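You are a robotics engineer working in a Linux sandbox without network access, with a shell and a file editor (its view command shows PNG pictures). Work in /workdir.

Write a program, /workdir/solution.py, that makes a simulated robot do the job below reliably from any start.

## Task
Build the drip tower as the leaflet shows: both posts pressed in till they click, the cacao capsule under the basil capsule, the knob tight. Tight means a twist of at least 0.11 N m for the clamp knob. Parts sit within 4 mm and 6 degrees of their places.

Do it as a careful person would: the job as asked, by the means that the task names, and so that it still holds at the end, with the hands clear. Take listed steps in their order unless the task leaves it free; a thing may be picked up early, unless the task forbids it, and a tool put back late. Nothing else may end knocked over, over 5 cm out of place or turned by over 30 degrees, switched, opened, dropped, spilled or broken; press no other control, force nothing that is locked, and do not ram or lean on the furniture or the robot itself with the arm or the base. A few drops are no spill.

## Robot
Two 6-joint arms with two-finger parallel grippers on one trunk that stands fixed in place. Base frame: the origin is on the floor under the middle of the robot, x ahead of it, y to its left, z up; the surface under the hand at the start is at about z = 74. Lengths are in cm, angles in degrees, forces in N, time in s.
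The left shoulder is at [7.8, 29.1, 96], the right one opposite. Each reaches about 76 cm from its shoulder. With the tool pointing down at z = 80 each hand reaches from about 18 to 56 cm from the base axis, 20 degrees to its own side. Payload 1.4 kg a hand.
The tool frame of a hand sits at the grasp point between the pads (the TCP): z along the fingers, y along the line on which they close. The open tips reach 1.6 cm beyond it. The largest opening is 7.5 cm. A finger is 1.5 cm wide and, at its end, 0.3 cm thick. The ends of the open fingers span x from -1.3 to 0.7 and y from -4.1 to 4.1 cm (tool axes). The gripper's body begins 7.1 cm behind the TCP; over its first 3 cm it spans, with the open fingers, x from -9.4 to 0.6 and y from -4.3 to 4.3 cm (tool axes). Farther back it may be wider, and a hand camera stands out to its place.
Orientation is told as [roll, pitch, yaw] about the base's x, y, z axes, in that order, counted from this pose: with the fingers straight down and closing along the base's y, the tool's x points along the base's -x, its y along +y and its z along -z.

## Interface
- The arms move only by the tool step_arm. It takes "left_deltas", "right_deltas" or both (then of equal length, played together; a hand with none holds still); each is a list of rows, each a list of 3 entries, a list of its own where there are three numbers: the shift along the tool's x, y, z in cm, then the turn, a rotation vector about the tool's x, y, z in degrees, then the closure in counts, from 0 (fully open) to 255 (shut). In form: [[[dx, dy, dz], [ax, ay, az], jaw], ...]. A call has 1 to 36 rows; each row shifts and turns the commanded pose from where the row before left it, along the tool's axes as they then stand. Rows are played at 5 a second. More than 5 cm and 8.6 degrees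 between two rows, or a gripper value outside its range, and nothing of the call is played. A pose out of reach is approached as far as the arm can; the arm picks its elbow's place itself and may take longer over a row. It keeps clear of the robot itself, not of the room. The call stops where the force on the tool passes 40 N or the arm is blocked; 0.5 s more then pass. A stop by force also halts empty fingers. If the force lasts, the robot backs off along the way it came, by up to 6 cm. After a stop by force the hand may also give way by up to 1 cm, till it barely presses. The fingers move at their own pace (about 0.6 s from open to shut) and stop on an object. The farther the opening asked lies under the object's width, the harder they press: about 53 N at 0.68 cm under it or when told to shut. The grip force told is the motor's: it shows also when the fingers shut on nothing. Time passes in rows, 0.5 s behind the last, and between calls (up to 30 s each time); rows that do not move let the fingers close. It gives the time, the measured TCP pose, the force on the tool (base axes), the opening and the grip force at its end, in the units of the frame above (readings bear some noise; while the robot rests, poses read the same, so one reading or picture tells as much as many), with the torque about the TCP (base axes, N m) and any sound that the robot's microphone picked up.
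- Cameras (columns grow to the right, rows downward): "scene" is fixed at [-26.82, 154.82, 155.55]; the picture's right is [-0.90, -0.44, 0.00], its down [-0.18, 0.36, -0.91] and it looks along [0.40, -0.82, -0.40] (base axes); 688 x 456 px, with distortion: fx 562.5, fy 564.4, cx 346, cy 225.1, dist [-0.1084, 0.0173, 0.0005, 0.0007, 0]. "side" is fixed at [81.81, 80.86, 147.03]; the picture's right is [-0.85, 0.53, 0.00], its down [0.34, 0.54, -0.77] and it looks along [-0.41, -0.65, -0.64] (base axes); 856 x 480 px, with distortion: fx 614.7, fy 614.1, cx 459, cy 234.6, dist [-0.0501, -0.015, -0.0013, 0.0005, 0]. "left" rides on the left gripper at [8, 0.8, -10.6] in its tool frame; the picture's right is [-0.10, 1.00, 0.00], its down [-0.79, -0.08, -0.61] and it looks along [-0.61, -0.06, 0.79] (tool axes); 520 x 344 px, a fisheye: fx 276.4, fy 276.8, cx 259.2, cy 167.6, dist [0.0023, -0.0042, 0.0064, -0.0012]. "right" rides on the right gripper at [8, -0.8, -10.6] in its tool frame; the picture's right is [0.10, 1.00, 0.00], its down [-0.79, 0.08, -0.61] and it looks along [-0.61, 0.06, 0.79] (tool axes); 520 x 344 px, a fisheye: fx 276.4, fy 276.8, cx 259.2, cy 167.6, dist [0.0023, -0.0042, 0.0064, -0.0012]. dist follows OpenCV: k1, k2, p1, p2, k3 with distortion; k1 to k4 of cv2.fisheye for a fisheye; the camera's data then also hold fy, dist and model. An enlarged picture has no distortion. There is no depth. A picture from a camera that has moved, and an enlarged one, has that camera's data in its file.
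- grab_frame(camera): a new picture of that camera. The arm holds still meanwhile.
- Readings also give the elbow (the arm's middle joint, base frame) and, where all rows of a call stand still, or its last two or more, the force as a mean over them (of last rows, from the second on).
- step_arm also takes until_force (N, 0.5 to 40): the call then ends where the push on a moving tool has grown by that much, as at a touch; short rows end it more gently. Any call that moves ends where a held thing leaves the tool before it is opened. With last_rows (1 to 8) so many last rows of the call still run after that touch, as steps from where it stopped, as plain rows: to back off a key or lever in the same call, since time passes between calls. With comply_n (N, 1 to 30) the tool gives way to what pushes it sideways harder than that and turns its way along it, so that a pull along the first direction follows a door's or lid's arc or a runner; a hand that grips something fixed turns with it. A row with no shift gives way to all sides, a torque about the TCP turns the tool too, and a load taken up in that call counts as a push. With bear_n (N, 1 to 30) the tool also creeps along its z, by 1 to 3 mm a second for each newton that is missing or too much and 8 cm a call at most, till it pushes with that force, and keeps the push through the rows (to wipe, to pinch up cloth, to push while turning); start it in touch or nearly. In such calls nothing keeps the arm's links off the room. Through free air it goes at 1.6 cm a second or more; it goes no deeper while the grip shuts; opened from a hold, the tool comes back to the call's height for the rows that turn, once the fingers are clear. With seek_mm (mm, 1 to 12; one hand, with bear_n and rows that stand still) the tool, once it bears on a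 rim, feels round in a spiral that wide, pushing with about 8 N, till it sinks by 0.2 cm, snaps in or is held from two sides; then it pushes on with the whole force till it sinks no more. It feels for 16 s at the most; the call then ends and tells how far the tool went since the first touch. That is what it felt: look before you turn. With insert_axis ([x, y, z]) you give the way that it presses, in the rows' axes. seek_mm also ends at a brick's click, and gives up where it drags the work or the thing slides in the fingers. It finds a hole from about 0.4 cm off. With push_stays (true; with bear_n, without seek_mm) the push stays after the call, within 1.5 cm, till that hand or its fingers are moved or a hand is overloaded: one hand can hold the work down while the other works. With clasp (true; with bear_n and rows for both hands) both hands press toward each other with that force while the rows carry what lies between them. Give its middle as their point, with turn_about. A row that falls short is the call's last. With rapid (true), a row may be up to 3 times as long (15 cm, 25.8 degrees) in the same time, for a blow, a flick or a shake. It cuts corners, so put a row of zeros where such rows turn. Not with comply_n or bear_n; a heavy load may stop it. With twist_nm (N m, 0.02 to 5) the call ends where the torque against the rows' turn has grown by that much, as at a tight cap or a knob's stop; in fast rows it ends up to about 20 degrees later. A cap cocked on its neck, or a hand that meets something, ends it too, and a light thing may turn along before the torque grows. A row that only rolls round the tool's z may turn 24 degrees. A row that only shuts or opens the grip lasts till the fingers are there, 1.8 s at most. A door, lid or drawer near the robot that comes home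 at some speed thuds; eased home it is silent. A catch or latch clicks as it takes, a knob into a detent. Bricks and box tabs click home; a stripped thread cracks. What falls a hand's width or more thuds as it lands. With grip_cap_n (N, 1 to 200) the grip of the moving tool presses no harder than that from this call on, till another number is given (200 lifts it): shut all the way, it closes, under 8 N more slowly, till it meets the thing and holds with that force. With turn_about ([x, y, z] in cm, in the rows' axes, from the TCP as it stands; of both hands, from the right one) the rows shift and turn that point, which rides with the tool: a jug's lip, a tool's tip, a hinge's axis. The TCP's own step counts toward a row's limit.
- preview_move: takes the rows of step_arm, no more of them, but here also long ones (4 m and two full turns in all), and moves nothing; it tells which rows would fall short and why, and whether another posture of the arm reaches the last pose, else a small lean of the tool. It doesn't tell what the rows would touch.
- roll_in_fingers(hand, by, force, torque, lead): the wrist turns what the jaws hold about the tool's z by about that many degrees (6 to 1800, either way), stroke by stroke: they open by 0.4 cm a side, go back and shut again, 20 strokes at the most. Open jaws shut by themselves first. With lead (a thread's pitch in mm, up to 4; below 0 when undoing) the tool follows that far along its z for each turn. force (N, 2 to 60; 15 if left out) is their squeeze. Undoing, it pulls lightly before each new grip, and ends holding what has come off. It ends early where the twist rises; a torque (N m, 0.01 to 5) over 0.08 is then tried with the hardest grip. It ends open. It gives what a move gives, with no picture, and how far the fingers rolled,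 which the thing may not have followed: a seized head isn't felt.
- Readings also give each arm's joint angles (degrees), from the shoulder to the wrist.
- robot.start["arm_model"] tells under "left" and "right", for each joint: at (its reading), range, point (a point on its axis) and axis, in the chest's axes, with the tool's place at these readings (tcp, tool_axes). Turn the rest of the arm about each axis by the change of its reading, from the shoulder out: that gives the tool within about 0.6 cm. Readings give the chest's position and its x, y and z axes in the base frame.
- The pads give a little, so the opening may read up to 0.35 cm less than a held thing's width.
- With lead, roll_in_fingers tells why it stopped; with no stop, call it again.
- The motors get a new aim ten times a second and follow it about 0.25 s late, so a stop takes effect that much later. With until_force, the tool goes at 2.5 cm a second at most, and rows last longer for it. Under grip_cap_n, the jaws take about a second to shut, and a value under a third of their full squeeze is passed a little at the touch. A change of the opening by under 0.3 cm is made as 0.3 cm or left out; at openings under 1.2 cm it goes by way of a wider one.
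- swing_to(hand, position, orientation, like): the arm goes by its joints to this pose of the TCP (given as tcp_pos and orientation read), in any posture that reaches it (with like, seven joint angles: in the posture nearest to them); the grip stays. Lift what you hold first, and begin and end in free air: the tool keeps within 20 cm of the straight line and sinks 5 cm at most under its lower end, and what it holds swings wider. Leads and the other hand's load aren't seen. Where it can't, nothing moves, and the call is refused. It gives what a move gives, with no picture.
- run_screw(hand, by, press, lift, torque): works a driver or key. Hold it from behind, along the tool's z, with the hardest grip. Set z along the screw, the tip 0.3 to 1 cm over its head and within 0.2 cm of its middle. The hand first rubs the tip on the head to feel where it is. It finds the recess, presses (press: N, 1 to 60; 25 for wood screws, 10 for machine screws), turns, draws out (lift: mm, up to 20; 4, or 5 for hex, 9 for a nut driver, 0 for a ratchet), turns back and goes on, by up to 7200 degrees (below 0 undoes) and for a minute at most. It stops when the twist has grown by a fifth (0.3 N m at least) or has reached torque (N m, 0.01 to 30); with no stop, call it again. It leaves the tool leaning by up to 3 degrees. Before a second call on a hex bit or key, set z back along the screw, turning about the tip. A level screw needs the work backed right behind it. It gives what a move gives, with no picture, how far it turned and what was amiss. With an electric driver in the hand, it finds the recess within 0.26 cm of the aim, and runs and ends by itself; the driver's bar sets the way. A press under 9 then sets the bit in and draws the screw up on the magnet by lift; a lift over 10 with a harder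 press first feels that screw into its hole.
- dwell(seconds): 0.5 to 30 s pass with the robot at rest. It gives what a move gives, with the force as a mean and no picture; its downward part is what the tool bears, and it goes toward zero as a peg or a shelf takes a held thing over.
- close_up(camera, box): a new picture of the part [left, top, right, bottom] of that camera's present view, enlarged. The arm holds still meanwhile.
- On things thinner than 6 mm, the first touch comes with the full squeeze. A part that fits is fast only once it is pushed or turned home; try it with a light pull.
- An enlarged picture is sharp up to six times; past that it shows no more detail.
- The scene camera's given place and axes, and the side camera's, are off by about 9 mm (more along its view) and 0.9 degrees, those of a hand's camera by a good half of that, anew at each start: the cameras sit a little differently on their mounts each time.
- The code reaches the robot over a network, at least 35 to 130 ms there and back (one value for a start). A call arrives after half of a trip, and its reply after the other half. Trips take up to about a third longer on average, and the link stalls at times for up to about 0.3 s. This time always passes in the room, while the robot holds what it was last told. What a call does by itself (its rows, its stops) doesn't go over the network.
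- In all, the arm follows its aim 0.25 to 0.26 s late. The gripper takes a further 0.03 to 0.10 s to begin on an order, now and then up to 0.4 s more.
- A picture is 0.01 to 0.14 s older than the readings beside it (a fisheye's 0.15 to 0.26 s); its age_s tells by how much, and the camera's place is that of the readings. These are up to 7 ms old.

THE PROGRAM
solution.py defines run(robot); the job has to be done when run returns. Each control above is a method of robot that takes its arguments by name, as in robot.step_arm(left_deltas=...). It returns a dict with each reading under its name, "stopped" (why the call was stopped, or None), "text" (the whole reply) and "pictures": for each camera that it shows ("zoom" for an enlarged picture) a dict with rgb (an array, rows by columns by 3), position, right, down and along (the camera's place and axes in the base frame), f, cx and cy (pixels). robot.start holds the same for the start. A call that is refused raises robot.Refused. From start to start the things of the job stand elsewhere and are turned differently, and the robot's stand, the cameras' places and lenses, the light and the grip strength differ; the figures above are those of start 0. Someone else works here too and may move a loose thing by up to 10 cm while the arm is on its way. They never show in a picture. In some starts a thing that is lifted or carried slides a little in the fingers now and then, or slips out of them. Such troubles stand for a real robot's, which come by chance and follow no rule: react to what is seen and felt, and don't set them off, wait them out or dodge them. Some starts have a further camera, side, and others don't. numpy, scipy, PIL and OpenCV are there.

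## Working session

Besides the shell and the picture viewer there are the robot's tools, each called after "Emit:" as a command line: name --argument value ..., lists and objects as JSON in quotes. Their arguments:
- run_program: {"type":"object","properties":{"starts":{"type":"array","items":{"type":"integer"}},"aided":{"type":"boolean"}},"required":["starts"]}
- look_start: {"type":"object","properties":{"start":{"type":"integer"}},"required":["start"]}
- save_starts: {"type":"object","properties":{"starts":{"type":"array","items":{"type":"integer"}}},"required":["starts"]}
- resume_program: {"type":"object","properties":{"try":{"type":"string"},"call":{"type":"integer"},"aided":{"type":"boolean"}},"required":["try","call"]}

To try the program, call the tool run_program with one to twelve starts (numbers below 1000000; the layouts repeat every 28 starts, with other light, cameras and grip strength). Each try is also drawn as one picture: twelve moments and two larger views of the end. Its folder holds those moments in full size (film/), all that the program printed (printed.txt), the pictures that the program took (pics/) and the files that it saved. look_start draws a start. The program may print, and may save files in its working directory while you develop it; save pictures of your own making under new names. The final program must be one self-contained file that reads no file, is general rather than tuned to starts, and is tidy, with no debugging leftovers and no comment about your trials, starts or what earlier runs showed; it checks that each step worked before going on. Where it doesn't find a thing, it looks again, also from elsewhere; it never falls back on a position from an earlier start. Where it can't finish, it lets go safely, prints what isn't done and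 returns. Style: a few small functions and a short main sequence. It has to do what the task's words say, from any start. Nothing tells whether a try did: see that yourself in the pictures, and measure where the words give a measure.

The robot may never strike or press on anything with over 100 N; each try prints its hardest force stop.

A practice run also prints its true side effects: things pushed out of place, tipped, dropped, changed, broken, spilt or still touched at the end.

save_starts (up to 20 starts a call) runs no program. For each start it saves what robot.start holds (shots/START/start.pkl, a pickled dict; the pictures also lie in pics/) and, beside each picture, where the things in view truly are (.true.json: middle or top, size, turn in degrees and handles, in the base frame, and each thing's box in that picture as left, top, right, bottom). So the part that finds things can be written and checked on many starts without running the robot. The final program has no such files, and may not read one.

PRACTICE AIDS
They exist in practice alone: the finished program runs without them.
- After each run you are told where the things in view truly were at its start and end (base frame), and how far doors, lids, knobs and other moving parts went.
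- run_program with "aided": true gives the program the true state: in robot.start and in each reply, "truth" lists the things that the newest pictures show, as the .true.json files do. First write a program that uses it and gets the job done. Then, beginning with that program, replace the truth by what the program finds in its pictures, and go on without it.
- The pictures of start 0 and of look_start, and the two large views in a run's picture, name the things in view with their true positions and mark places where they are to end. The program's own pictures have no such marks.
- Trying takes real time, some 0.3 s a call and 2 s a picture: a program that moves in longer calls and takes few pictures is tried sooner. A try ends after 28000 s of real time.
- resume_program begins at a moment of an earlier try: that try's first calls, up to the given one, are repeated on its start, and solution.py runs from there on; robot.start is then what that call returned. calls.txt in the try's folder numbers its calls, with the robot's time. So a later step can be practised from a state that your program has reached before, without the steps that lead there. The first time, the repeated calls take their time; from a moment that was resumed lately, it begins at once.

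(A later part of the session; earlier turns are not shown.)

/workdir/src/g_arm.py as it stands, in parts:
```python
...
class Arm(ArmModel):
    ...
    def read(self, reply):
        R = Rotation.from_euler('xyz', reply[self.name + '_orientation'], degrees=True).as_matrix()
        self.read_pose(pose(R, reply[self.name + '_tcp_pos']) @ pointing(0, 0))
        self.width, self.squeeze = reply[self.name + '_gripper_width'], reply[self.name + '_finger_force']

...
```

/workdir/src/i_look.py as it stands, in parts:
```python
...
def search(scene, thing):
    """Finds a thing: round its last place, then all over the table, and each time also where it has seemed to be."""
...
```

Emit:
resume_program --try "034_start158" --call 550 --aided true

```text
start 158: the program ran to its end; ended at 839 s after 1 calls; force stops 0; side effects: dt filter is still touched; picture: runs/038_start158/film.png
truly, at the start (base frame, cm): tower base middle [53.1, 0.2, 75.5], turned -105.0 degrees; small flask middle [53.7, 23.6, 77.2], turned 6.0 degrees; drip funnel middle [67.1, 19.5, 79.1], turned -87.0 degrees; small ring arm middle [31.9, -28.6, 74.8], turned -69.0 degrees; large ring arm middle [45.3, -25.0, 74.8], turned -76.0 degrees; infusion glass middle [68.2, 5.8, 77.4], turned -73.0 degrees; stem filter middle [29.7, 9.4, 77.6], turned 139.0 degrees; cacao capsule middle [32.4, -2.5, 75.1], turned 154.0 degrees; basil capsule middle [33.3, -42.4, 75.1], turned -157.0 degrees; drip spreader middle [33.3, 38.6, 74.8], turned 93.0 degrees; rum reservoir middle [57.8, 38.9, 77.7], turned -118.0 degrees; reservoir lid middle [51.9, 43.2, 74.8], turned 13.0 degrees; valve needle middle [56.3, -31.7, 78.5], turned -117.0 degrees; long post middle [62.1, -19.9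, 84.0], turned -117.0 degrees; short post middle [59.2, -25.7, 83.0], turned -117.0 degrees; clamp knob middle [34.8, -14.2, 75.3], turned -100.0 degrees
truly, at the end (base frame, cm): tower base middle [39.4, -2.2, 75.5], turned -172.0 degrees; small flask middle [36.0, -2.7, 79.6], turned -45.0 degrees; drip funnel middle [36.1, -2.7, 83.5], turned -127.0 degrees; small ring arm middle [39.2, -2.3, 89.3], turned -172.0 degrees; large ring arm middle [45.3, -25.0, 74.8], turned -76.0 degrees; infusion glass middle [36.0, -2.8, 89.5], turned -97.0 degrees; stem filter middle [35.9, -2.8, 97.0], turned 115.0 degrees; cacao capsule middle [39.7, 13.1, 75.1], turned 168.0 degrees; basil capsule middle [33.3, -42.4, 75.1], turned -157.0 degrees; drip spreader middle [33.3, 38.6, 74.8], turned 93.0 degrees; rum reservoir middle [57.8, 38.9, 77.7], turned -118.0 degrees; reservoir lid middle [51.9, 43.2, 74.8], turned 13.0 degrees; valve needle middle [56.3, -31.7, 78.5], turned -117.0 degrees; long post middle [44.3, -1.5, 82.5], turned -82.0 degrees; short post middle [44.3, -1.5, 94.7], turned -82.0 degrees; clamp knob middle [34.8, -14.2, 75.3], turned -100.0 degrees
{'name': 'tower base', 'centre': [39.4, -2.2, 75.5], 'yaw': -172.0, 'tilt': 0, 'foot_top_z': [74.0, 77.0]}
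{'name': 'small ring arm', 'centre': [39.2, -2.3, 89.3], 'yaw': -172.0, 'tilt': 1, 'foot_top_z': [88.4, 90.1]}
{'name': 'large ring arm', 'centre': [45.3, -25.0, 74.8], 'yaw': -76.0, 'tilt': 0, 'foot_top_z': [74.0, 75.6]}
{'name': 'long post', 'centre': [44.3, -1.5, 82.5], 'yaw': -82.0, 'tilt': 0, 'foot_top_z': [74.9, 90.1]}
{'name': 'short post', 'centre': [44.3, -1.5, 94.7], 'yaw': -82.0, 'tilt': 0, 'foot_top_z': [88.1, 101.2]}
{'name': 'clamp knob', 'centre': [34.8, -14.2, 75.3], 'yaw': -100.0, 'tilt': 0, 'foot_top_z': [74.0, 76.6]}
```

Emit:
resume_program --try "034_start158" --call 579 --aided true

```text
start 158: the program ran to its end; ended at 897 s after 1 calls; force stops 0; side effects: none; picture: runs/039_start158/film.png
truly, at the start (base frame, cm): tower base middle [53.1, 0.2, 75.5], turned -105.0 degrees; small flask middle [53.7, 23.6, 77.2], turned 6.0 degrees; drip funnel middle [67.1, 19.5, 79.1], turned -87.0 degrees; small ring arm middle [31.9, -28.6, 74.8], turned -69.0 degrees; large ring arm middle [45.3, -25.0, 74.8], turned -76.0 degrees; infusion glass middle [68.2, 5.8, 77.4], turned -73.0 degrees; stem filter middle [29.7, 9.4, 77.6], turned 139.0 degrees; cacao capsule middle [32.4, -2.5, 75.1], turned 154.0 degrees; basil capsule middle [33.3, -42.4, 75.1], turned -157.0 degrees; drip spreader middle [33.3, 38.6, 74.8], turned 93.0 degrees; rum reservoir middle [57.8, 38.9, 77.7], turned -118.0 degrees; reservoir lid middle [51.9, 43.2, 74.8], turned 13.0 degrees; valve needle middle [56.3, -31.7, 78.5], turned -117.0 degrees; long post middle [62.1, -19.9, 84.0], turned -117.0 degrees; short post middle [59.2, -25.7, 83.0], turned -117.0 degrees; clamp knob middle [34.8, -14.2, 75.3], turned -100.0 degrees
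truly, at the end (base frame, cm): tower base middle [39.4, -2.2, 75.5], turned -172.0 degrees; small flask middle [36.0, -2.7, 79.6], turned -45.0 degrees; drip funnel middle [36.1, -2.7, 83.5], turned -127.0 degrees; small ring arm middle [39.2, -2.3, 89.2], turned -172.0 degrees; large ring arm middle [45.3, -25.0, 74.8], turned -76.0 degrees; infusion glass middle [35.9, -2.7, 89.3], turned -95.0 degrees; stem filter middle [35.9, -2.8, 90.8], turned 113.0 degrees; cacao capsule middle [39.7, 13.1, 75.1], turned 168.0 degrees; basil capsule middle [33.3, -42.4, 75.1], turned -157.0 degrees; drip spreader middle [33.3, 38.6, 74.8], turned 93.0 degrees; rum reservoir middle [57.8, 38.9, 77.7], turned -118.0 degrees; reservoir lid middle [51.9, 43.2, 74.8], turned 13.0 degrees; valve needle middle [56.3, -31.7, 78.5], turned -117.0 degrees; long post middle [44.3, -1.5, 82.5], turned -82.0 degrees; short post middle [44.3, -1.5, 94.8], turned -82.0 degrees; clamp knob middle [34.8, -14.2, 75.3], turned -100.0 degrees
{'name': 'tower base', 'centre': [39.4, -2.2, 75.5], 'yaw': -172.0, 'tilt': 0, 'foot_top_z': [74.0, 77.0]}
{'name': 'small ring arm', 'centre': [39.2, -2.3, 89.2], 'yaw': -172.0, 'tilt': 2, 'foot_top_z': [88.1, 90.3]}
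{'name': 'large ring arm', 'centre': [45.3, -25.0, 74.8], 'yaw': -76.0, 'tilt': 0, 'foot_top_z': [74.0, 75.6]}
{'name': 'long post', 'centre': [44.3, -1.5, 82.5], 'yaw': -82.0, 'tilt': 0, 'foot_top_z': [74.9, 90.1]}
{'name': 'short post', 'centre': [44.3, -1.5, 94.8], 'yaw': -82.0, 'tilt': 0, 'foot_top_z': [88.3, 101.3]}
{'name': 'clamp knob', 'centre': [34.8, -14.2, 75.3], 'yaw': -100.0, 'tilt': 0, 'foot_top_z': [74.0, 76.6]}
```

```bash
cd /workdir; sed -n '550,579p' runs/034_start158/calls.txt | tr '\n' ';'; cat > solution.py <<'EOF'
import numpy as np, re
from scipy.spatial.transform import Rotation
def run(robot):
    r = robot.start
    hand = min(('left', 'right'), key=lambda h: r[h + '_gripper_width'])
    print(hand, r[hand + '_gripper_width'], r[hand + '_tcp_pos'], r[hand + '_orientation'])
    R = Rotation.from_euler('xyz', r[hand + '_orientation'], degrees=True).as_matrix() @ np.diag([-1, 1, -1])
    down = R.T @ [0, 0, -1]
    total = 0
    for step in [1] * 5 + [.25] * 22:
        total += step
        r = robot.step_arm(**{hand + '_deltas': [[(down * step / 2).round(3).tolist(), [0, 0, 0], 255]] * 2})
        tr = {t['name']: t for t in r.get('truth', [])}
        extra = [l for l in r['text'].split('\n') if not re.match(r'(t:|left|right|chest|stops so far)', l)]
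        print(total, r[hand + '_tcp_pos'], r[hand + '_wrist_force'], [(k[:6], tr[k]['foot_top_z'], tr[k]['tilt']) for k in ('stem filter', 'small ring arm', 'short post') if k in tr], extra)
EOF
```

```text
550 839.1 s close_up;551 840.3 s step_arm;552 841.5 s step_arm;553 842.7 s step_arm;554 843.8 s step_arm;555 845.0 s step_arm;556 850.4 s step_arm;557 851.6 s step_arm;558 857.0 s step_arm;559 858.1 s step_arm;560 863.5 s step_arm;561 864.6 s step_arm;562 870.0 s step_arm;563 871.2 s step_arm;564 876.5 s step_arm;565 878.3 s step_arm;566 879.7 s step_arm;567 881.0 s step_arm;568 882.2 s step_arm;569 883.0 s step_arm;570 884.1 s step_arm;571 885.3 s step_arm;572 886.6 s step_arm;573 887.3 s step_arm;574 888.6 s step_arm;575 891.2 s step_arm;576 892.2 s dwell;577 892.3 s close_up;578 892.5 s close_up;579 897.3 s step_arm;
```

Emit:
resume_program --try "034_start158" --call 550 --aided true

```text
start 158: the program ran to its end; ended at 865 s after 27 calls; force stops 0; side effects: dt filter is still touched; picture: runs/040_start158/film.png
truly, at the start (base frame, cm): tower base middle [53.1, 0.2, 75.5], turned -105.0 degrees; small flask middle [53.7, 23.6, 77.2], turned 6.0 degrees; drip funnel middle [67.1, 19.5, 79.1], turned -87.0 degrees; small ring arm middle [31.9, -28.6, 74.8], turned -69.0 degrees; large ring arm middle [45.3, -25.0, 74.8], turned -76.0 degrees; infusion glass middle [68.2, 5.8, 77.4], turned -73.0 degrees; stem filter middle [29.7, 9.4, 77.6], turned 139.0 degrees; cacao capsule middle [32.4, -2.5, 75.1], turned 154.0 degrees; basil capsule middle [33.3, -42.4, 75.1], turned -157.0 degrees; drip spreader middle [33.3, 38.6, 74.8], turned 93.0 degrees; rum reservoir middle [57.8, 38.9, 77.7], turned -118.0 degrees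; reservoir lid middle [51.9, 43.2, 74.8], turned 13.0 degrees; valve needle middle [56.3, -31.7, 78.5], turned -117.0 degrees; long post middle [62.1, -19.9, 84.0], turned -117.0 degrees; short post middle [59.2, -25.7, 83.0], turned -117.0 degrees; clamp knob middle [34.8, -14.2, 75.3], turned -100.0 degrees
truly, at the end (base frame, cm): tower base middle [39.4, -2.2, 75.5], turned -172.0 degrees; small flask middle [36.0, -2.7, 79.6], turned -45.0 degrees; drip funnel middle [36.1, -2.7, 83.5], turned -127.0 degrees; small ring arm middle [39.2, -2.2, 88.9], turned -172.0 degrees; large ring arm middle [45.3, -25.0, 74.8], turned -76.0 degrees; infusion glass middle [36.0, -2.6, 88.8], turned -96.0 degrees; stem filter middle [36.1, -2.6, 90.4], turned 113.0 degrees; cacao capsule middle [39.7, 13.1, 75.1], turned 168.0 degrees; basil capsule middle [33.3, -42.4, 75.1], turned -157.0 degrees; drip spreader middle [33.3, 38.6, 74.8], turned 93.0 degrees; rum reservoir middle [57.8, 38.9, 77.7], turned -118.0 degrees; reservoir lid middle [51.9, 43.2, 74.8], turned 13.0 degrees; valve needle middle [56.3, -31.7, 78.5], turned -117.0 degrees; long post middle [44.3, -1.5, 82.5], turned -82.0 degrees; short post middle [44.2, -1.6, 94.9], turned -82.0 degrees; clamp knob middle [34.8, -14.2, 75.3], turned -100.0 degrees
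], 1), ('short ', [88.1, 101.2], 0)] []
6.25 [35.56, -3.03, 95.08] [0.1, -0.6, 0.1] [('stem f', [87.4, 94.8], 1), ('small ', [88.4, 90.1], 1), ('short ', [88.1, 101.2], 0)] []
6.5 [35.62, -2.98, 94.92] [0.3, 0.2, 1.6] [('stem f', [87.3, 94.6], 1), ('small ', [88.4, 90.1], 1), ('short ', [88.1, 101.2], 0)] []
6.75 [35.63, -2.97, 94.9] [-0.2, -0.1, 4.1] [('stem f', [87.3, 94.6], 1), ('small ', [88.4, 90.1], 1), ('short ', [88.1, 101.2], 0)] []
7.0 [35.63, -3.01, 94.9] [1.3, 1.0, 3.9] [('stem f', [87.3, 94.7], 1), ('small ', [88.3, 90.1], 1), ('short ', [88.1, 101.2], 0)] []
7.25 [35.7, -2.9, 94.76] [0.0, 0.4, 4.3] [('stem f', [87.1, 94.5], 1), ('small ', [88.1, 90.2], 2), ('short ', [88.1, 101.3], 1)] ['heard: pop']
7.5 [35.68, -2.9, 94.67] [-2.2, -0.8, 2.9] [('stem f', [87.1, 94.5], 1), ('small ', [88.0, 90.3], 3), ('short ', [88.3, 101.3], 0)] []
7.75 [35.67, -2.89, 94.64] [2.0, 2.1, 5.7] [('stem f', [87.0, 94.5], 1), ('small ', [87.9, 90.3], 3), ('short ', [88.3, 101.3], 0)] []
8.0 [35.66, -2.87, 94.6] [-0.2, -1.6, 6.1] [('stem f', [87.0, 94.4], 2), ('small ', [87.9, 90.3], 3), ('short ', [88.3, 101.4], 0)] []
8.25 [35.65, -2.87, 94.56] [-1.2, -0.5, 7.3] [('stem f', [87.0, 94.4], 2), ('small ', [87.8, 90.3], 4), ('short ', [88.2, 101.4], 1)] []
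8.5 [35.65, -2.9, 94.54] [-1.3, -0.9, 8.2] [('stem f', [86.9, 94.4], 2), ('small ', [87.8, 90.3], 4), ('short ', [88.2, 101.4], 1)] []
8.75 [35.65, -2.9, 94.49] [-3.1, -0.6, 8.9] [('stem f', [86.9, 94.4], 2), ('small ', [87.7, 90.3], 4), ('short ', [88.2, 101.4], 1)] []
9.0 [35.59, -2.85, 94.42] [-1.3, -2.2, 10.2] [('stem f', [86.9, 94.4], 2), ('small ', [87.7, 90.3], 4), ('short ', [88.2, 101.4], 1)] []
9.25 [35.58, -2.85, 94.38] [-1.7, -0.8, 11.8] [('stem f', [86.8, 94.3], 3), ('small ', [87.6, 90.4], 5), ('short ', [88.2, 101.4], 1)] []
9.5 [35.6, -2.83, 94.36] [-3.4, -0.7, 11.7] [('stem f', [86.8, 94.3], 3), ('small ', [87.6, 90.4], 5), ('short ', [88.3, 101.4], 1)] []
9.75 [35.6, -2.83, 94.32] [-3.5, -2.3, 13.4] [('stem f', [86.8, 94.3], 3), ('small ', [87.6, 90.4], 5), ('short ', [88.3, 101.4], 1)] []
10.0 [35.56, -2.82, 94.28] [-3.0, -2.3, 13.3] [('stem f', [86.7, 94.3], 3), ('small ', [87.5, 90.4], 5), ('short ', [88.3, 101.4], 1)] []
10.25 [35.56, -2.81, 94.23] [-3.5, -2.3, 15.2] [('stem f', [86.7, 94.2], 3), ('small ', [87.4, 90.4], 6), ('short ', [88.3, 101.5], 2)] []
10.5 [35.54, -2.81, 94.17] [-5.1, -3.3, 14.7] [('stem f', [86.6, 94.2], 3), ('small ', [87.4, 90.4], 6), ('short ', [88.3, 101.5], 2)] []
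```

```bash
cd /workdir; grep -l "pop" runs/*/log.txt; grep -h "heard" runs/*/log.txt | grep -o "heard: [^']*" | sort | uniq -c | sort -rn; for f in $(grep -l "pop" runs/*/log.txt); do echo $f; grep -B6 "pop" $f | cut -c1-170; done | head -120; head -12 runs/040_start158/printed.txt | cut -c1-200
```

```text
runs/021_start2/log.txt
runs/022_start14/log.txt
    115 heard: snap
     10 heard: thud
      2 heard: thud, thud
      2 heard: pop
runs/021_start2/log.txt
 703       TEXT ['stops so far: 2']
 703      push [ 0.14 -0.1   0.24 -0.26  0.5  -0.06] F [0.5, -1.7, 3.5] w 5.22 z 94.51 foot [36.   -3.62 92.61] lean 1.0
 704       TEXT ['stops so far: 2']
 704      wiggle -> z 94.49 [35.93 -3.68 92.59]
 705       TEXT ['stops so far: 2']
 705      push [ 0.11 -0.07  0.23 -0.37  0.6   0.12] F [-0.5, 0.8, 3.3] w 5.22 z 94.45 foot [35.96 -3.63 92.55] lean 1.1
 706       TEXT ['heard: pop', 'stops so far: 2']
runs/022_start14/log.txt
 751      drop [ 0.04 -0.17 -0.67] x 3 -> [-0.04 -0.06  0.02]
 753      look left glas:0.67/65 spre:0.93/66 caps:0.61/14 caps:0.69/40 post:0.88/24 post:0.87/13 arm:0.72/93
 754      look right glas:0.42/63 spre:0.81/37 caps:0.58/22 caps:0.35/55 post:0.87/82 arm:0.81/44
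 761      push [ 0.09 -0.03  0.28  0.08  0.6   0.03] F [0.0, 0.0, 1.7] w 5.08 z 94.51 foot [36.91 -3.53 92.66] lean 7.3
 762      push [ 0.08 -0.01  0.25 -0.02  0.6   0.03] F [-0.5, -0.7, 1.8] w 5.08 z 94.47 foot [36.88 -3.54 92.62] lean 7.3
 763      wiggle -> z 94.38 [36.8  -3.64 92.53]
 764       TEXT ['heard: pop']
right 0.48 [35.61, -3.06, 100.96] [2.1, -26.1, 35.9]
1 [35.61, -3.04, 99.98] [0.9, 0.6, 1.5] [('stem f', [92.3, 99.7], 0), ('small ', [88.4, 90.1], 1), ('short ', [88.1, 101.2], 0)] []
2 [35.61, -3.05, 99.01] [1.0, 1.1, 0.7] [('stem f', [91.4, 98.7], 0), ('small ', [88.4, 90.1], 1), ('short ', [88.1, 101.2], 0)] []
3 [35.63, -3.06, 97.97] [-0.9, 0.4, -0.7] [('stem f', [90.3, 97.7], 1), ('small ', [88.4, 90.1], 1), ('short ', [88.1, 101.2], 0)] []
4 [35.63, -3.0, 97.08] [1.5, 1.8, 0.9] [('stem f', [89.4, 96.8], 1), ('small ', [88.4, 90.1], 1), ('short ', [88.1, 101.2], 0)] []
5 [35.61, -3.07, 96.15] [-2.8, -1.8, -1.2] [('stem f', [88.5, 95.9], 1), ('small ', [88.4, 90.1], 1), ('short ', [88.1, 101.2], 0)] []
5.25 [35.58, -3.03, 96.07] [0.6, -0.2, 0.5] [('stem f', [88.4, 95.8], 1), ('small ', [88.4, 90.1], 1), ('short ', [88.1, 101.2], 0)] []
5.5 [35.58, -3.08, 95.79] [-2.2, -0.1, -1.4] [('stem f', [88.1, 95.5], 1), ('small ', [88.4, 90.1], 1), ('short ', [88.1, 101.2], 0)] []
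5.75 [35.62, -2.98, 95.65] [0.1, -0.3, 1.4] [('stem f', [88.0, 95.4], 1), ('small ', [88.4, 90.1], 1), ('short ', [88.1, 101.2], 0)] []
6.0 [35.58, -3.01, 95.36] [0.2, 1.1, -0.2] [('stem f', [87.7, 95.1], 1), ('small ', [88.4, 90.1], 1), ('short ', [88.1, 101.2], 0)] []
6.25 [35.56, -3.03, 95.08] [0.1, -0.6, 0.1] [('stem f', [87.4, 94.8], 1), ('small ', [88.4, 90.1], 1), ('short ', [88.1, 101.2], 0)] []
6.5 [35.62, -2.98, 94.92] [0.3, 0.2, 1.6] [('stem f', [87.3, 94.6], 1), ('small ', [88.4, 90.1], 1), ('short ', [88.1, 101.2], 0)] []
```

```bash
cd /workdir; cat src/j_grasp.py; sed -n 20,111p dev/harness.py | cut -c1-260
```

```text
# ---------------------------------------------------------------- choosing grasps

def grip(z, width, x=0, azimuth=0, out=0):
    """How far down a part the fingertips go, and how wide it is there; its z stays in the hand's middle plane."""
    return shift(x, 0, z) @ turn(Z, azimuth) @ shift(y=out), width


def pinch(tilt):
    """The tool at a tilt, with the lowest point of its fingertips level with the origin."""
    return shift(z=.37 * np.abs(np.cos(tilt * DEG)) + .7 * np.abs(np.sin(tilt * DEG))) @ pointing(0, tilt) @ inv(PAD)


def arm_grips(neck):
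    return [grip(.2, 1.7, neck, azimuth) for azimuth in (0, 180)] + [grip(.3, 3.1, 0, azimuth) for azimuth in (90, -90)]


def ring_grips(radius):
    return [grip(.2, .73, ARM_REACH, azimuth, out) for azimuth in range(0, 360, 20) for out in (radius, -radius)
            if out * np.sin(azimuth * DEG) < 2]


GRIPS = {  # the squeeze and the grips
    FLASK: (25, [grip(2.1, 5.7), grip(5.5, 3.1)]), FUNNEL: (20, [grip(2, 4.9)]), GLASS: (25, [grip(4.85, 5.14)]),
    RESERVOIR: (25, [grip(4.55, 5.72), grip(5.55, 5.72)]), FILTER: (25, [grip(5.8, .5)]), CACAO: (15, [grip(.95, 4.28)]),
    BASIL: (15, [grip(.95, 4.28)]), SPREADER: (20, [grip(.75, 5.15)]), LID: (20, [grip(.75, 5.7)]),
    KNOB: (30, [grip(1.3, 3)]), NEEDLE: (20, [grip(6.8, 1.65)]), SMALL_ARM: (60, arm_grips(3.4)),
    LARGE_ARM: (60, arm_grips(3.2)), LONG_POST: (60, [grip(z, 2.7) for z in (6.4, 8.9, 11.4)]),
    SHORT_POST: (60, [grip(z, 2.7) for z in (5.4, 7.9)])}
ROUGH_GRIPS = {  # good enough for a move on the table
    SMALL_ARM: ring_grips(3.1), LARGE_ARM: ring_grips(3.4), FILTER: [grip(3.5, .5)]}
TILTS = np.r_[-10:60:5, 60:121:10]
STAND_OFF = 7
Grasp = namedtuple('Grasp', 'cost arm T width')  # T is the tool's pose in the part's frame


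def alike(shape):
    """The turns that leave a shape as it is."""
    return turn(Z, np.arange(shape.symmetry) * 360 / shape.symmetry)


def opening_for(width):
    return min(max(width + 1.7, 2.6), FULL_OPENING)


def over_table(balls):
    """How far the fingers are over the table; the rest of the hand is to stay 0.7 cm higher."""
    return (balls[..., Z] - balls[..., 3] - TABLE - .7 * (balls[..., 3] > 0)).min(-1)


def grasp_costs(arm, thing, P, grasps, width, rise, obstacles):
    """How awkward it is to take or leave the thing at P with each of the grasps; inf where it can't be done.

    Once the thing is in the hand, less room is asked for.
    """
    tools, spare = P @ grasps, -.3 if thing.holder else .15
    q = arm.joints_for(np.array([tools, tools @ shift(z=-3), tools @ shift(z=-STAND_OFF), shift(z=rise) @ tools]))
    room, costs = joint_room(q).min(0), np.full(grasps.shape[:-2], np.inf)
    usable = room > (.5 if thing.holder else 4)
    if usable.any():
        q = q[:, usable]
        balls = arm.balls(q, opening_for(width))
        gaps = clearance(balls, obstacles, False).min(0)
        if not thing.holder:
            gaps = np.minimum(gaps, 2 * clearance(balls[:3], [(thing.shape, P)], False).min(0))
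        over = over_table(balls[0])
        strain = ((q[0, :, 4] - 90) / 50) ** 2 + (q[0, :, 5] / 100) ** 2 + ((180 - lean(tools[usable]) - 15) / 35) ** 2
        tightness = .5 / np.maximum(gaps, .1) + 12 / room[usable] + 40 * (.05 - over).clip(0)
        costs[usable] = np.where((gaps > spare) & (over > min(spare, 0) - .1), strain + tightness, np.inf)
    return costs


def rise_from(scene, thing, P):
    """How far the thing has to be lifted from P to come free."""
    heights = np.arange(2, 13)
    free = clearance(carry(shift(z=heights) @ P, as_balls(thing.shape.skin)), scene.furniture([thing])) > 1
    return heights[free.argmax()]


def ways_to_take(scene, thing, grips, obstacles, P=None):
    """The best grasp for each arm, grip and tilt by which the thing can be taken.

    Those that hide it from the camera, or were tried before, rank lower.
    """
    P = thing.pose if P is None else P
    ways, rise = [], rise_from(scene, thing, P)
    tilts = TILTS if lean(P) < 20 else np.r_[TILTS, -TILTS[TILTS > 10]]
    for arm, (place, width) in itertools.product(scene.arms, grips):
        grasps = alike(thing.shape) @ place @ pinch(tilts[:, None])
        costs = grasp_costs(arm, thing, P, grasps, width, rise, obstacles)
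        eyes = (P @ grasps @ shift(z=-2.5) @ arm.mount.T)[costs < np.inf, :3, 3]
        costs[costs < np.inf] += 1.5 * hidden(eyes, apply(P, thing.shape.bounds[0]), [(*entry, 0) for entry in obstacles])
        for T in scene.tried:
            costs += 3 * (norm((P @ grasps - T) * [1, 1, 1, .2], axis=(2, 3)) < .6)
        ways += [Grasp(row.min(), arm, T[row.argmin()], width) for row, T in zip(costs, grasps) if row.min() < np.inf]
    return sorted(ways, key=lambda way: way.cost)


def plan_transfer(scene, thing, ways, P):
    """Of the ways to take the thing, the best one by which it can also be lowered to P."""
    best, obstacles, rise = Grasp(np.inf, None, None, 0), scene.furniture([thing]), rise_from(scene, thing, P) + 1
    for way in ways:
        if way.cost < best.cost:
            cost = way.cost + grasp_costs(way.arm, thing, P, alike(thing.shape) @ way.T, way.width, rise, obstacles).min()
            best = min(best, way._replace(cost=cost), key=lambda plan: plan.cost)
    return best if best.arm else None


def best_turn(arm, thing, P, rise):
    """Of the turns that leave the held thing as it is, the one that suits the hand best at P."""
    turns = alike(thing.shape)
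    costs = grasp_costs(arm, thing, P, turns @ inv(thing.T), arm.width, rise, arm.scene.furniture())
    if not np.isfinite(costs).any():
        raise Trouble(f'the {thing.name} cannot be set down as it is held')
    return turns[costs.argmin()]


def rest_ways(thing, outward):
    """How the thing may rest on spots that lie in these directions from a shoulder, and what speaks against each way.

    Best is upright and turned as the tower needs; a fallen thing may also lie across, where a hand can right it.
    The filter may be left leaning, as it tips onto its wide foot.
    """
    yaws = [] if thing.name in SLENDER else range(-135, 136, 15) if thing.shape.symmetry == 1 else [0]
    ways = [(abs(yaw) / 15, turn(Z, 180 + yaw + 0 * outward)) for yaw in yaws]
    if thing.holder:
        return ways + [(30, pointing(outward + azimuth, 10) @ thing.T) for azimuth in (-40, 0, 40)]
    poses = [T for T in resting_poses(thing.shape) if 45 < lean(T) < 135 and T[X, Z] > 0 and abs(T[Y, Z]) < .01]
    if poses and lean(thing.pose) > 10:
        lying = min(poses, key=lambda T: apply(T, thing.shape.bounds[0])[Z])
        ways += [(6 + abs(abs(yaw) - 105) / 8, turn(Z, outward + yaw) @ lying) for yaw in range(-165, 166, 30)]
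    if thing.name == FILTER and lean(thing.pose) > 10:
        ways += [(tilt / 10, turn(Z, outward) @ turn(Y, tilt)) for tilt in (20, 35)]
    return ways


def rest_places(scene, thing, keep_out):
    """Free places, best first: in a rack, else on the table, near and roomy."""
    x, y = np.mgrid[34:53:3, -44:47:3].reshape(2, -1)
    rays = x - shoulder(1)[X, 3], y - np.copysign(shoulder(1)[Y, 3], y)
    places, skin = [], thing.shape.skin
    for cost, way in rest_ways(thing, np.degrees(np.arctan2(*rays[::-1]))):
        middles = apply(way, thing.shape.bounds[0][None])[:, 0]
        poses = shift(x - middles[:, X], y - middles[:, Y], TABLE - apply(way[0], skin)[:, Z].min()) @ way
        balls = carry(poses, np.c_[skin, np.full(len(skin), 2)])
        gaps = 2 + clearance(balls, scene.furniture([thing]) + keep_out, False)
        moves = np.hypot(x - thing.middle[X], y - thing.middle[Y])
        same = (moves < 5) & (np.abs(poses - thing.pose)[:, :3, Z].max(1) < .3) & (lean(thing.pose) > 10)
        costs = cost + 12 / np.maximum(gaps, .1) + moves / 15 + np.abs(np.hypot(*rays) - 38) / 8
        costs += 20 * ((balls[..., X].min(1) < 29) | same)
        places += [(costs[i], poses[i]) for i in np.argsort(costs)[:25] if gaps[i] > 2]
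    nests = [] if scene.nests(thing, thing.pose) else scene.nests(thing)
    return nests + [P for _, P in sorted(places, key=lambda place: place[0])]
    def say(*a): print(f"{robot.n+S['n0']:4d}",' '*S['depth'],*a,file=out,flush=True); S['t']=robot.last.get('t',S['t'])
    m.say=say
    def short(x):
        if isinstance(x,(m.Thing,m.Arm,m.Step)): return x.name
        if isinstance(x,m.Grasp): return f'{x.arm.name} tilt{180-m.lean(x.T):.0f} cost{x.cost:.1f}'
        if isinstance(x,float): return f'{x:.2f}'
        return ''
    def trace(owner,name,after=None,before=None,quiet=False):
        if not hasattr(owner,name): return
        f=getattr(owner,name)
        def w(*a,**k):
            if before: before(*a)
            if not quiet: say(name,*filter(None,map(short,a)))
            S['depth']+=1
            try: r=f(*a,**k)
            except m.Trouble as e:
                if not getattr(e,'told',0): say('!!',type(e).__name__,e); e.told=1
                raise
            finally: S['depth']-=1
            try:
                if after: after(r,*a,**(k if name=='slide' else {}))
            except Exception as e: say('trace error',name,repr(e))
            return r
        setattr(owner,name,w)
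    def ck(sc,*a):
        if not any(x.held for x in sc.arms) and S['depth']==0:
            if 't' not in robot.last: sc.arms[0].rest(.5)
            if checkpoints: save(sc,f"ck_{robot.n+S['n0']}_{robot.last['t']:.1f}.pkl")
    def true(th):
        t=robot.truth.get(th.name)
        return f"true {t['centre']} yaw{t['yaw']} tilt{t['tilt']} z{t['foot_top_z']}" if t and CFG.get('truth') else ''
    def on_look(r,arm,p,rad,first=(),*x): say(' look',arm.name,*[f'{t.name.split()[-1][:4]}:{f.score:.2f}/{f.count}' for t,f in r.items() if f.count>=10 or t in first])
    def on_play(r,arm,*a):
        r=robot.last; extra=[l for l in r['text'].split('\n') if not re.match(r'(t:|left|right|chest|stops so far)',l)]
        if extra: say(' TEXT',extra)
    def on_slide(r,arm,T,step=1,load=0):
        r=robot.last
        if np.any(load): say(' push',m.between(arm.pose,T)*[1,1,1,57,57,57],'F',r[arm.name+'_wrist_force'],'w',arm.width,f'z {arm.pose[2,3]:.2f}',(f'foot {arm.held.pose[:3,3]} lean {m.lean(arm.held.pose):.1f}' if arm.held else ''))
    def on_seated(r,sc,st,*a):
        th=sc[st.name]; d=m.inv(m.seat(sc,st))@th.pose; say(' seated',th.name,r,d[:3,3],f'lean {m.lean(d):.1f} yaw {m.heading(d):.1f} z {th.pose[2,3]:.2f}',true(th))
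    def on_learn(r,sc,*a): say('missing',[(t.name,round(t.hunch[0],2),t.hunch[0] and t.hunch[1][:3,3].round()) for t in sc.things.values() if not t.known],'leaning',[(t.name,round(m.lean(t.T))) for t in sc.known() if m.lean(t.T)>4])
    trace(m,'advance',before=ck)
    for n in('search','set_aside','put_down','put_back','clear_hands','insert','let_go','line_up','pull_nearer','survey_all','search_round'): trace(m,n)
    for n in('press_home','screw_tight'): trace(m,n,after=on_seated)
    trace(m,'swing',after=lambda r,a,k,s,e,*x:x and say(f' swing {s:.0f}->{r[0]:.0f} {r[1]}',m.between(k.pose@m.turn(2,r[0]),a.pose@m.inv(m.KNOB_HOLD))*[1,1,1,57,57,57],robot.last[a.name+'_moment'],true(k)),quiet=True)
    trace(m,'search_views',after=on_learn,quiet=True)
    trace(m,'take',after=lambda r,th,g:say(' held',f'w {g.arm.width} f {g.arm.squeeze}',m.between(m.inv(g.T),th.T)*[1,1,1,57,57,57]))
    trace(m,'drag',after=lambda r,b,h,w:say(' base',b.pose[:2,3],f'{m.heading(b.pose):.0f}','wanted',w[-1],true(b)))
    trace(m,'lower',after=lambda r,a,P,*x:say(f' lowered to {r:.2f}',(a.held.pose-P)[:2,3],true(a.held)),quiet=True)
    trace(m.Arm,'wiggle',after=lambda r,a,*x:say(f' wiggle -> z {a.pose[2,3]:.2f}',a.held.pose[:3,3]),quiet=True)
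    trace(m.Arm,'drop_to',before=lambda a,T,tip:S.update(d=m.apply(T,tip)-m.apply(a.pose,tip),k=robot.n),after=lambda r,a,T,tip:say(' drop',S['d'],'x',robot.n-S['k'],'->',m.apply(T,tip)-m.apply(a.pose,tip)),quiet=True)
    trace(m,'look',after=on_look,quiet=True); trace(m,'shows_at_seat',after=on_seated,quiet=True); trace(m,'learn_scene',after=on_learn,quiet=True)
    looks=open(S.get('looks','looks.pkl'),'wb')
    def on_watch(r,sc,arm,p,things,tries=0):
        if p is S.get('snap'):
            back=m.inv(arm.camera); pickle.dump(dict(n=robot.n+S['n0'],i=robot.n,arm=arm.name,poses={t.name:back@t.pose for t in sc.known()},held={t.name for t in sc.known() if t.holder},
                arms=[(a is arm,a.width,back@a.pose,back@a.frames(a.q)[1:4]) for a in sc.arms],fits={t.name:(f.score,f.count) for t,f in r.items()}),looks); looks.flush()
    trace(m.Arm,'snap',after=lambda r,*a:S.update(snap=r.picture),quiet=True); trace(m,'look',after=lambda r,arm,*a:on_watch(r,arm.scene,arm,S['snap'],0),quiet=True)
    trace(m.Arm,'play',after=on_play,quiet=True); trace(m.Arm,'slide',after=on_slide,quiet=True); trace(m.Arm,'push',after=lambda r,a,T,load,*x:on_slide(r,a,T,1,load),quiet=True)
def begin(m,robot,S):
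    if not robot.start['t']:
        sc=m.Scene(); [m.Arm(robot,sc,n) for n in('left','right')]; return sc
    dt=lambda f:abs(float(f.split('_')[-1][:-4])-robot.start['t'])
    for f in sorted([f for f in sorted(glob.glob("/workdir/runs/*/ck_*.pkl"),reverse=True) if dt(f)<10],key=lambda f:round(dt(f))):
        sc=restore(m,f,robot); q=[a.q for a in sc.arms]
        for a in sc.arms: a.read(robot.start)
        if np.abs(np.subtract(q,[a.q for a in sc.arms])).max()<1: S['n0']=int(os.path.basename(f).split('_')[1]); return sc
    raise SystemExit('no checkpoint')
def inject(m,names):
    ins,play,armed=m.insert,m.Arm.play,[]
    def insert(arm,step):
        if step.name in names: names.remove(step.name); armed.append(1)
        ins(arm,step)
    def dropping(arm,path,**k):
        if not armed: return play(arm,path,**k)
        armed.clear(); row_to,count=arm.row_to,[0]
        def row(q):
            count[0]+=1; arm.opening=0 if count[0]<5 else min(arm.width+2.5,7.5); return row_to(q)
        name=arm.held.name; arm.row_to=row; play(arm,path[:7]); del arm.row_to; m.say('DROPPED',name,arm.held.pose[:3,3]); arm.set_opening(0)
        arm.robot.grab_frame(camera='scene'); m.say('lies',arm.robot.truth.get(name) and [arm.robot.truth[name][k] for k in('centre','tilt','yaw')])
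        raise m.Stopped('injected drop')
    m.insert,m.Arm.play=insert,dropping
def job(m,sc):
    try:
        if not sc[m.BASE].known: m.explore(sc)
        m.build(sc)
    finally: m.withdraw(sc)
def run(robot):
    shutil.copytree('/workdir/src','src',dirs_exist_ok=True); m=lib.load(os.path.abspath('src')); robot=rec.Recorder(robot); S=dict(depth=0,n0=0,t=0); t0=time.time()
    sc=begin(m,robot,S); instrument(m,robot,S,open('log.txt','w'))
    key=re.search(r'start(\d+)',os.getcwd())
    if key and key[1] in CFG.get('drop',{}): inject(m,[getattr(m,n) for n in CFG['drop'][key[1]]])
```

```bash
cd /workdir; python - <<'EOF'
import glob,re,collections
C=collections.Counter(); W=collections.defaultdict(list)
for f in sorted(glob.glob('runs/*/log.txt')):
    if int(f.split('/')[1][:3])<21: continue
    cur=None; snaps=[]; wig=[]; pushes=[]
    for l in open(f):
        if m:=re.search(r'\d+ +advance (.*)',l): cur=m[1]
        if 'heard' in l and 'snap' in l: snaps.append(cur)
        if re.search(r' line_up ',l): wig=[];pushes=[]
        if m:=re.search(r'wiggle -> z \S+ \[(.*)\]',l): wig.append(float(m[1].split()[2]))
        if m:=re.search(r' push .* F \[(.*?)\].*foot \[(.*?)\]',l): pushes.append((float(m[1].split(',')[2]),float(m[2].split()[2])))
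        if m:=re.search(r'lowered to (\S+)',l):
            if pushes and pushes[-1][1]>85: W[cur].append((f.split('/')[1],float(m[1]),[round(w-pushes[-1][1]+float(m[1]),1) for w in wig],max(p[0] for p in pushes)))
            wig=[];pushes=[]
    C[tuple(snaps)]+=1
print(C)
for k in ('infusion glass','stem filter','cacao capsule','basil capsule','drip spreader','large ring arm','rum reservoir','reservoir lid','valve needle'):
    v=W[k]; print(k,len(v),'maxF',sorted(round(x[3]) for x in v)); print('   ',[(x[0],x[1],x[2]) for x in v if x[2]])
EOF
```

```text
Counter({('long post', 'short post'): 49, (): 23, ('long post',): 12, ('long post', 'rum reservoir'): 1})
infusion glass 59 maxF [0, 0, 0, 0, 0, 0, 1, 1, 1, 1, 1, 1, 1, 1, 1, 1, 2, 2, 2, 2, 2, 2, 2, 2, 2, 2, 2, 2, 2, 2, 2, 2, 2, 2, 3, 3, 3, 3, 3, 3, 3, 3, 3, 3, 3, 3, 3, 3, 3, 3, 4, 4, 4, 4, 4, 4, 4, 5, 6]
    []
stem filter 58 maxF [-1, 0, 0, 0, 0, 1, 1, 1, 1, 1, 1, 1, 1, 1, 1, 1, 1, 1, 1, 1, 1, 1, 1, 1, 2, 2, 2, 2, 2, 2, 2, 2, 2, 2, 2, 2, 2, 2, 2, 2, 2, 3, 3, 3, 3, 3, 3, 3, 3, 3, 3, 3, 4, 4, 4, 4, 4, 5]
    [('025_start25', -0.05, [5.5])]
cacao capsule 37 maxF [-4, -3, -2, -2, -2, -1, -1, -1, 0, 0, 0, 0, 0, 0, 0, 0, 0, 0, 0, 0, 0, 0, 0, 1, 1, 1, 1, 2, 2, 2, 2, 2, 2, 5, 5, 5, 6]
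    [('026_start63', 2.22, [2.3, 2.3, 2.2]), ('026_start63', 2.09, [2.1, 2.1, 2.1]), ('026_start63', 2.03, [2.1, 2.1, 2.0]), ('026_start63', 2.0, [2.1, 2.1, 2.0])]
basil capsule 44 maxF [-1, -1, -1, 0, 0, 0, 0, 0, 0, 0, 0, 0, 0, 0, 0, 0, 1, 1, 1, 1, 1, 1, 1, 1, 1, 1, 1, 1, 2, 2, 2, 2, 5, 5, 6, 6, 6, 6, 7, 7, 7, 7, 7, 8]
    [('025_start23', 1.62, [1.7, 1.6, 1.6]), ('025_start23', 1.69, [1.7, 1.7, 1.7]), ('025_start23', 1.69, [1.7, 1.7, 1.7]), ('025_start23', 1.7, [1.8, 1.7, 1.7]), ('025_start23', 1.72, [1.8, 1.8, 1.8]), ('025_start23', 1.7, [1.7, 1.7, 1.7]), ('025_start23', 1.69, [1.7, 1.7, 1.7]), ('025_start23', 1.69, [1.7, 1.7, 1.7]), ('025_start23', 1.71, [1.8, 1.7, 1.7]), ('025_start23', 1.69, [1.8, 1.7, 1.7]), ('025_start23', 1.71, [1.7, 1.7, 1.7]), ('025_start23', 0.15, [0.2, 0.2, -1.4])]
drip spreader 55 maxF [-1, 0, 0, 0, 0, 0, 0, 0, 0, 0, 0, 0, 0, 1, 1, 1, 1, 1, 1, 1, 1, 2, 2, 2, 2, 2, 2, 2, 2, 2, 2, 2, 2, 2, 2, 2, 3, 3, 3, 3, 3, 3, 3, 3, 3, 3, 3, 3, 3, 4, 4, 4, 5, 6, 6]
    [('021_start2', -0.25, [-0.2, -0.7]), ('021_start29', 0.23, [0.2]), ('022_start14', 0.12, [0.4]), ('026_start46', 0.97, [2.1, 2.0, 1.0, 1.0, 1.0, 0.9])]
large ring arm 53 maxF [-3, -2, -2, -2, -1, -1, 0, 0, 0, 0, 0, 1, 1, 1, 1, 1, 1, 1, 1, 1, 1, 1, 1, 1, 1, 1, 2, 2, 2, 2, 2, 2, 2, 2, 2, 2, 2, 2, 2, 2, 2, 2, 2, 3, 3, 3, 4, 4, 4, 4, 4, 4, 4]
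    [('023_start37', -0.05, [0.0]), ('029_start70', 0.02, [-0.0])]
rum reservoir 49 maxF [-4, -3, -2, -2, -2, -2, -1, -1, -1, -1, -1, 0, 0, 0, 0, 0, 0, 0, 0, 0, 1, 1, 1, 1, 1, 1, 1, 1, 1, 1, 1, 2, 2, 2, 2, 2, 2, 2, 3, 3, 3, 4, 4, 4, 4, 4, 5, 5, 5]
    [('021_start12', 0.26, [0.3, 0.3, 0.3]), ('021_start17', 0.23, [0.2, 0.2]), ('021_start2', 0.23, [0.2]), ('021_start29', 0.22, [0.2]), ('021_start32', 0.21, [0.2]), ('030_start13', -0.01, [0.4])]
reservoir lid 53 maxF [-3, -3, -3, -3, -2, -2, -2, -2, -2, -2, -1, -1, 0, 0, 0, 0, 0, 0, 0, 0, 0, 1, 1, 1, 1, 1, 1, 2, 2, 2, 2, 2, 2, 2, 3, 3, 3, 3, 3, 3, 4, 4, 4, 4, 4, 4, 4, 5, 5, 5, 5, 6, 6]
    [('021_start12', 0.41, [0.5, 0.4, 0.4]), ('021_start12', 0.41, [0.5, 0.5, 0.4]), ('021_start12', 0.4, [0.5, 0.4, 0.4]), ('021_start12', 0.42, [0.5, 0.5, 0.4]), ('021_start17', 0.2, [0.2]), ('028_start52', 0.38, [0.5, 0.4, 0.4]), ('029_start68', 0.25, [0.3, 0.2]), ('032_start10', 0.22, [0.2]), ('032_start12', 0.2, [0.3, 0.2])]
valve needle 47 maxF [-2, -2, -2, -2, -2, -1, -1, -1, -1, -1, 0, 0, 0, 0, 0, 0, 1, 1, 1, 1, 1, 1, 1, 2, 2, 2, 2, 2, 2, 2, 2, 2, 2, 2, 3, 3, 3, 3, 3, 3, 3, 3, 4, 4, 4, 4, 5]
    []
```

```bash
cd /workdir; python - <<'EOF'
import glob,re,collections
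out=[]
for f in sorted(glob.glob('runs/*/log.txt')):
    if int(f.split('/')[1][:3])<21: continue
    cur=None;n=0;r=[]
    L=open(f).read().split('\n')
    for i,l in enumerate(L):
        if m:=re.search(r'\d+ +advance (.*)',l): cur=m[1];n=0
        if 'press_home' in l: n=0; cur+='*'
        if ' push ' in l: n+=1
        if 'heard' in l and 'snap' in l:
            r.append(f'{cur[:1]}{cur[-1:]}{3+3*(n+1)}')
            if 'rum' in cur: print(f); print('\n'.join(x[:170] for x in L[i-8:i+3])); print([x[:150] for x in L if 'short post' in x][-8:])
    if r: out.append(f.split('/')[1][:3]+'_'+f.split('start')[1].split('/')[0]+':'+','.join(r))
print(*out)
EOF
cat src/c_parts.py | sed -n 1,30p
```

```text
runs/026_start63/log.txt
1612      look right rese:0.23/119 flas:0.24/19
1613      look right rese:0.73/122 flas:0.41/18 funn:0.16/22 glas:0.05/28 arm:0.07/28
1616      look right rese:0.73/120 flas:0.09/18
1619     !! Stopped stopped in row 1 (right hand): the force on the tool passed its limit at 250 N (the readings are from after the stop); the commanded pose is now the m
1619  clear_hands
1621   let_go right 7.06
1622      TEXT ['the right forearm leant on something, up to 6 N']
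1623     TEXT ['the right forearm leant on something, up to 5 N']
1624      TEXT ['the right forearm leant on something, up to 10 N', 'heard: snap']
1624  advance rum reservoir
1624   take rum reservoir right tilt30 cost2.1
[' 506  advance short post', ' 506   take short post right tilt35 cost2.4', ' 520   insert right short post', ' 523    line_up right short post', ' 553    seated short post True [-0.02  0.02  0.19] lean 0.5 yaw 90.1 z 88.32 ', ' 554  advance short post', ' 554   press_home short post', ' 578    seated short post None [-0.01  0.05  0.09] lean 0.1 yaw 90.2 z 88.22 ']
021_12:l*18,s*9 021_17:l*18,s*9 021_2:l*15,s*21 021_29:l*12,s*24 021_32:l*21,s*12 021_9:l*15 022_11:l*12,s*24 022_13:l*15,s*12 022_14:l*21,s*12 022_19:l*9,s*15 023_28:l*18,s*9 023_31:l*6,s*12 023_33:l*15,s*9 023_34:l*12,s*12 023_37:l*15,s*15 023_40:l*9,s*12 023_47:l*15,s*6 025_20:l*9,s*9 025_21:l*12,s*15 025_22:l*9,s*21 025_23:l*18,s*24 025_24:l*15,s*18 025_25:l*9,s*21 025_26:l*12,s*15 025_27:l*21,s*21 026_23:l*18 026_24:l*12,s*18 026_27:l*21,s*21 026_36:l*12,s*9 026_43:l*18 026_44:l*21,s*18 026_46:l*6,s*15 026_63:l*12,rr6 028_39:l*18,s*15 028_41:l*21,s*9 028_42:l*9,s*12 028_48:l*21,s*12 028_56:l*18,s*15 028_61:l*15 028_66:l*15 029_119:l*15,s*9 029_30:l*21,s*9 029_57:l*18,s*15 029_62:l*9 029_65:l*18,s*21 029_67:l*6,s*15 029_68:l*9,s*9 029_70:l*12,s*15 029_75:l*12 030_13:l*15,s*12 030_17:l*21 030_18:l*15 030_3:l*12 030_5:l*21,s*15 030_8:l*12,s*9 032_10:l*12,s*18 032_12:l*24,s*9 032_145:l*18,s*15 032_15:l*9 032_16:l*24,s*12 032_17:l*24 032_8:l*15,s*12


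# ---------------------------------------------------------------- the parts; z counts from a part's foot

BASE, FLASK, FUNNEL, GLASS, FILTER = 'tower base', 'small flask', 'drip funnel', 'infusion glass', 'stem filter'
CACAO, BASIL, SPREADER, KNOB = 'cacao capsule', 'basil capsule', 'drip spreader', 'clamp knob'
LONG_POST, SHORT_POST, SMALL_ARM, LARGE_ARM = 'long post', 'short post', 'small ring arm', 'large ring arm'
RESERVOIR, LID, NEEDLE = 'rum reservoir', 'reservoir lid', 'valve needle'
FUNNEL_RACK, POST_RACK = 'funnel rack', 'post rack'
CAPSULES, BEAKERS, RACKS = (CACAO, BASIL), (GLASS, RESERVOIR), (FUNNEL_RACK, POST_RACK)
BLOCKS = BASE, *RACKS  # these don't fall over

RECESS_X, SOCKET_X, ARM_REACH = 3.5, -5, 8.5


def ring_arm(outer, inner):
    """The origin lies under the middle of the collar, and x points to the ring."""
    shape = Shape(1, detail=33).block(3.2, 3.2, 0, 1.59, count=5, bore=1.1).rectangle(1.96, 1.96, 1.55, count=4)
    shape.lathe((outer, 0), (outer, .98), sharp=(0, 1), x=ARM_REACH, bore=inner)
    shape.circle(inner, 0, ARM_REACH).circle(inner + .03, .93, ARM_REACH)
    for y, z in itertools.product((-.9, .9), (0, .98)):
        shape.line((1.6, y, z), (ARM_REACH - outer, y, z))
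    return shape.solid(corners(3.6, 1.8, 0, 3.3), corners(3.6, 1.8, .98, 3.3))


def beaker(radius, height, level):
    """A glass with a nozzle underneath, and a flange from that level up."""
    shape = Shape(faint=.5).lathe((.2, 0), (.5, .65), (.5, .9), joined=[2])
    shape.lathe((radius - .28, .9), (radius, 1.18), (radius, height), sharp=[2], bore=radius - .3)
    shape.lathe((radius + .39, level), (radius + .39, level + .48), bore=radius)
```

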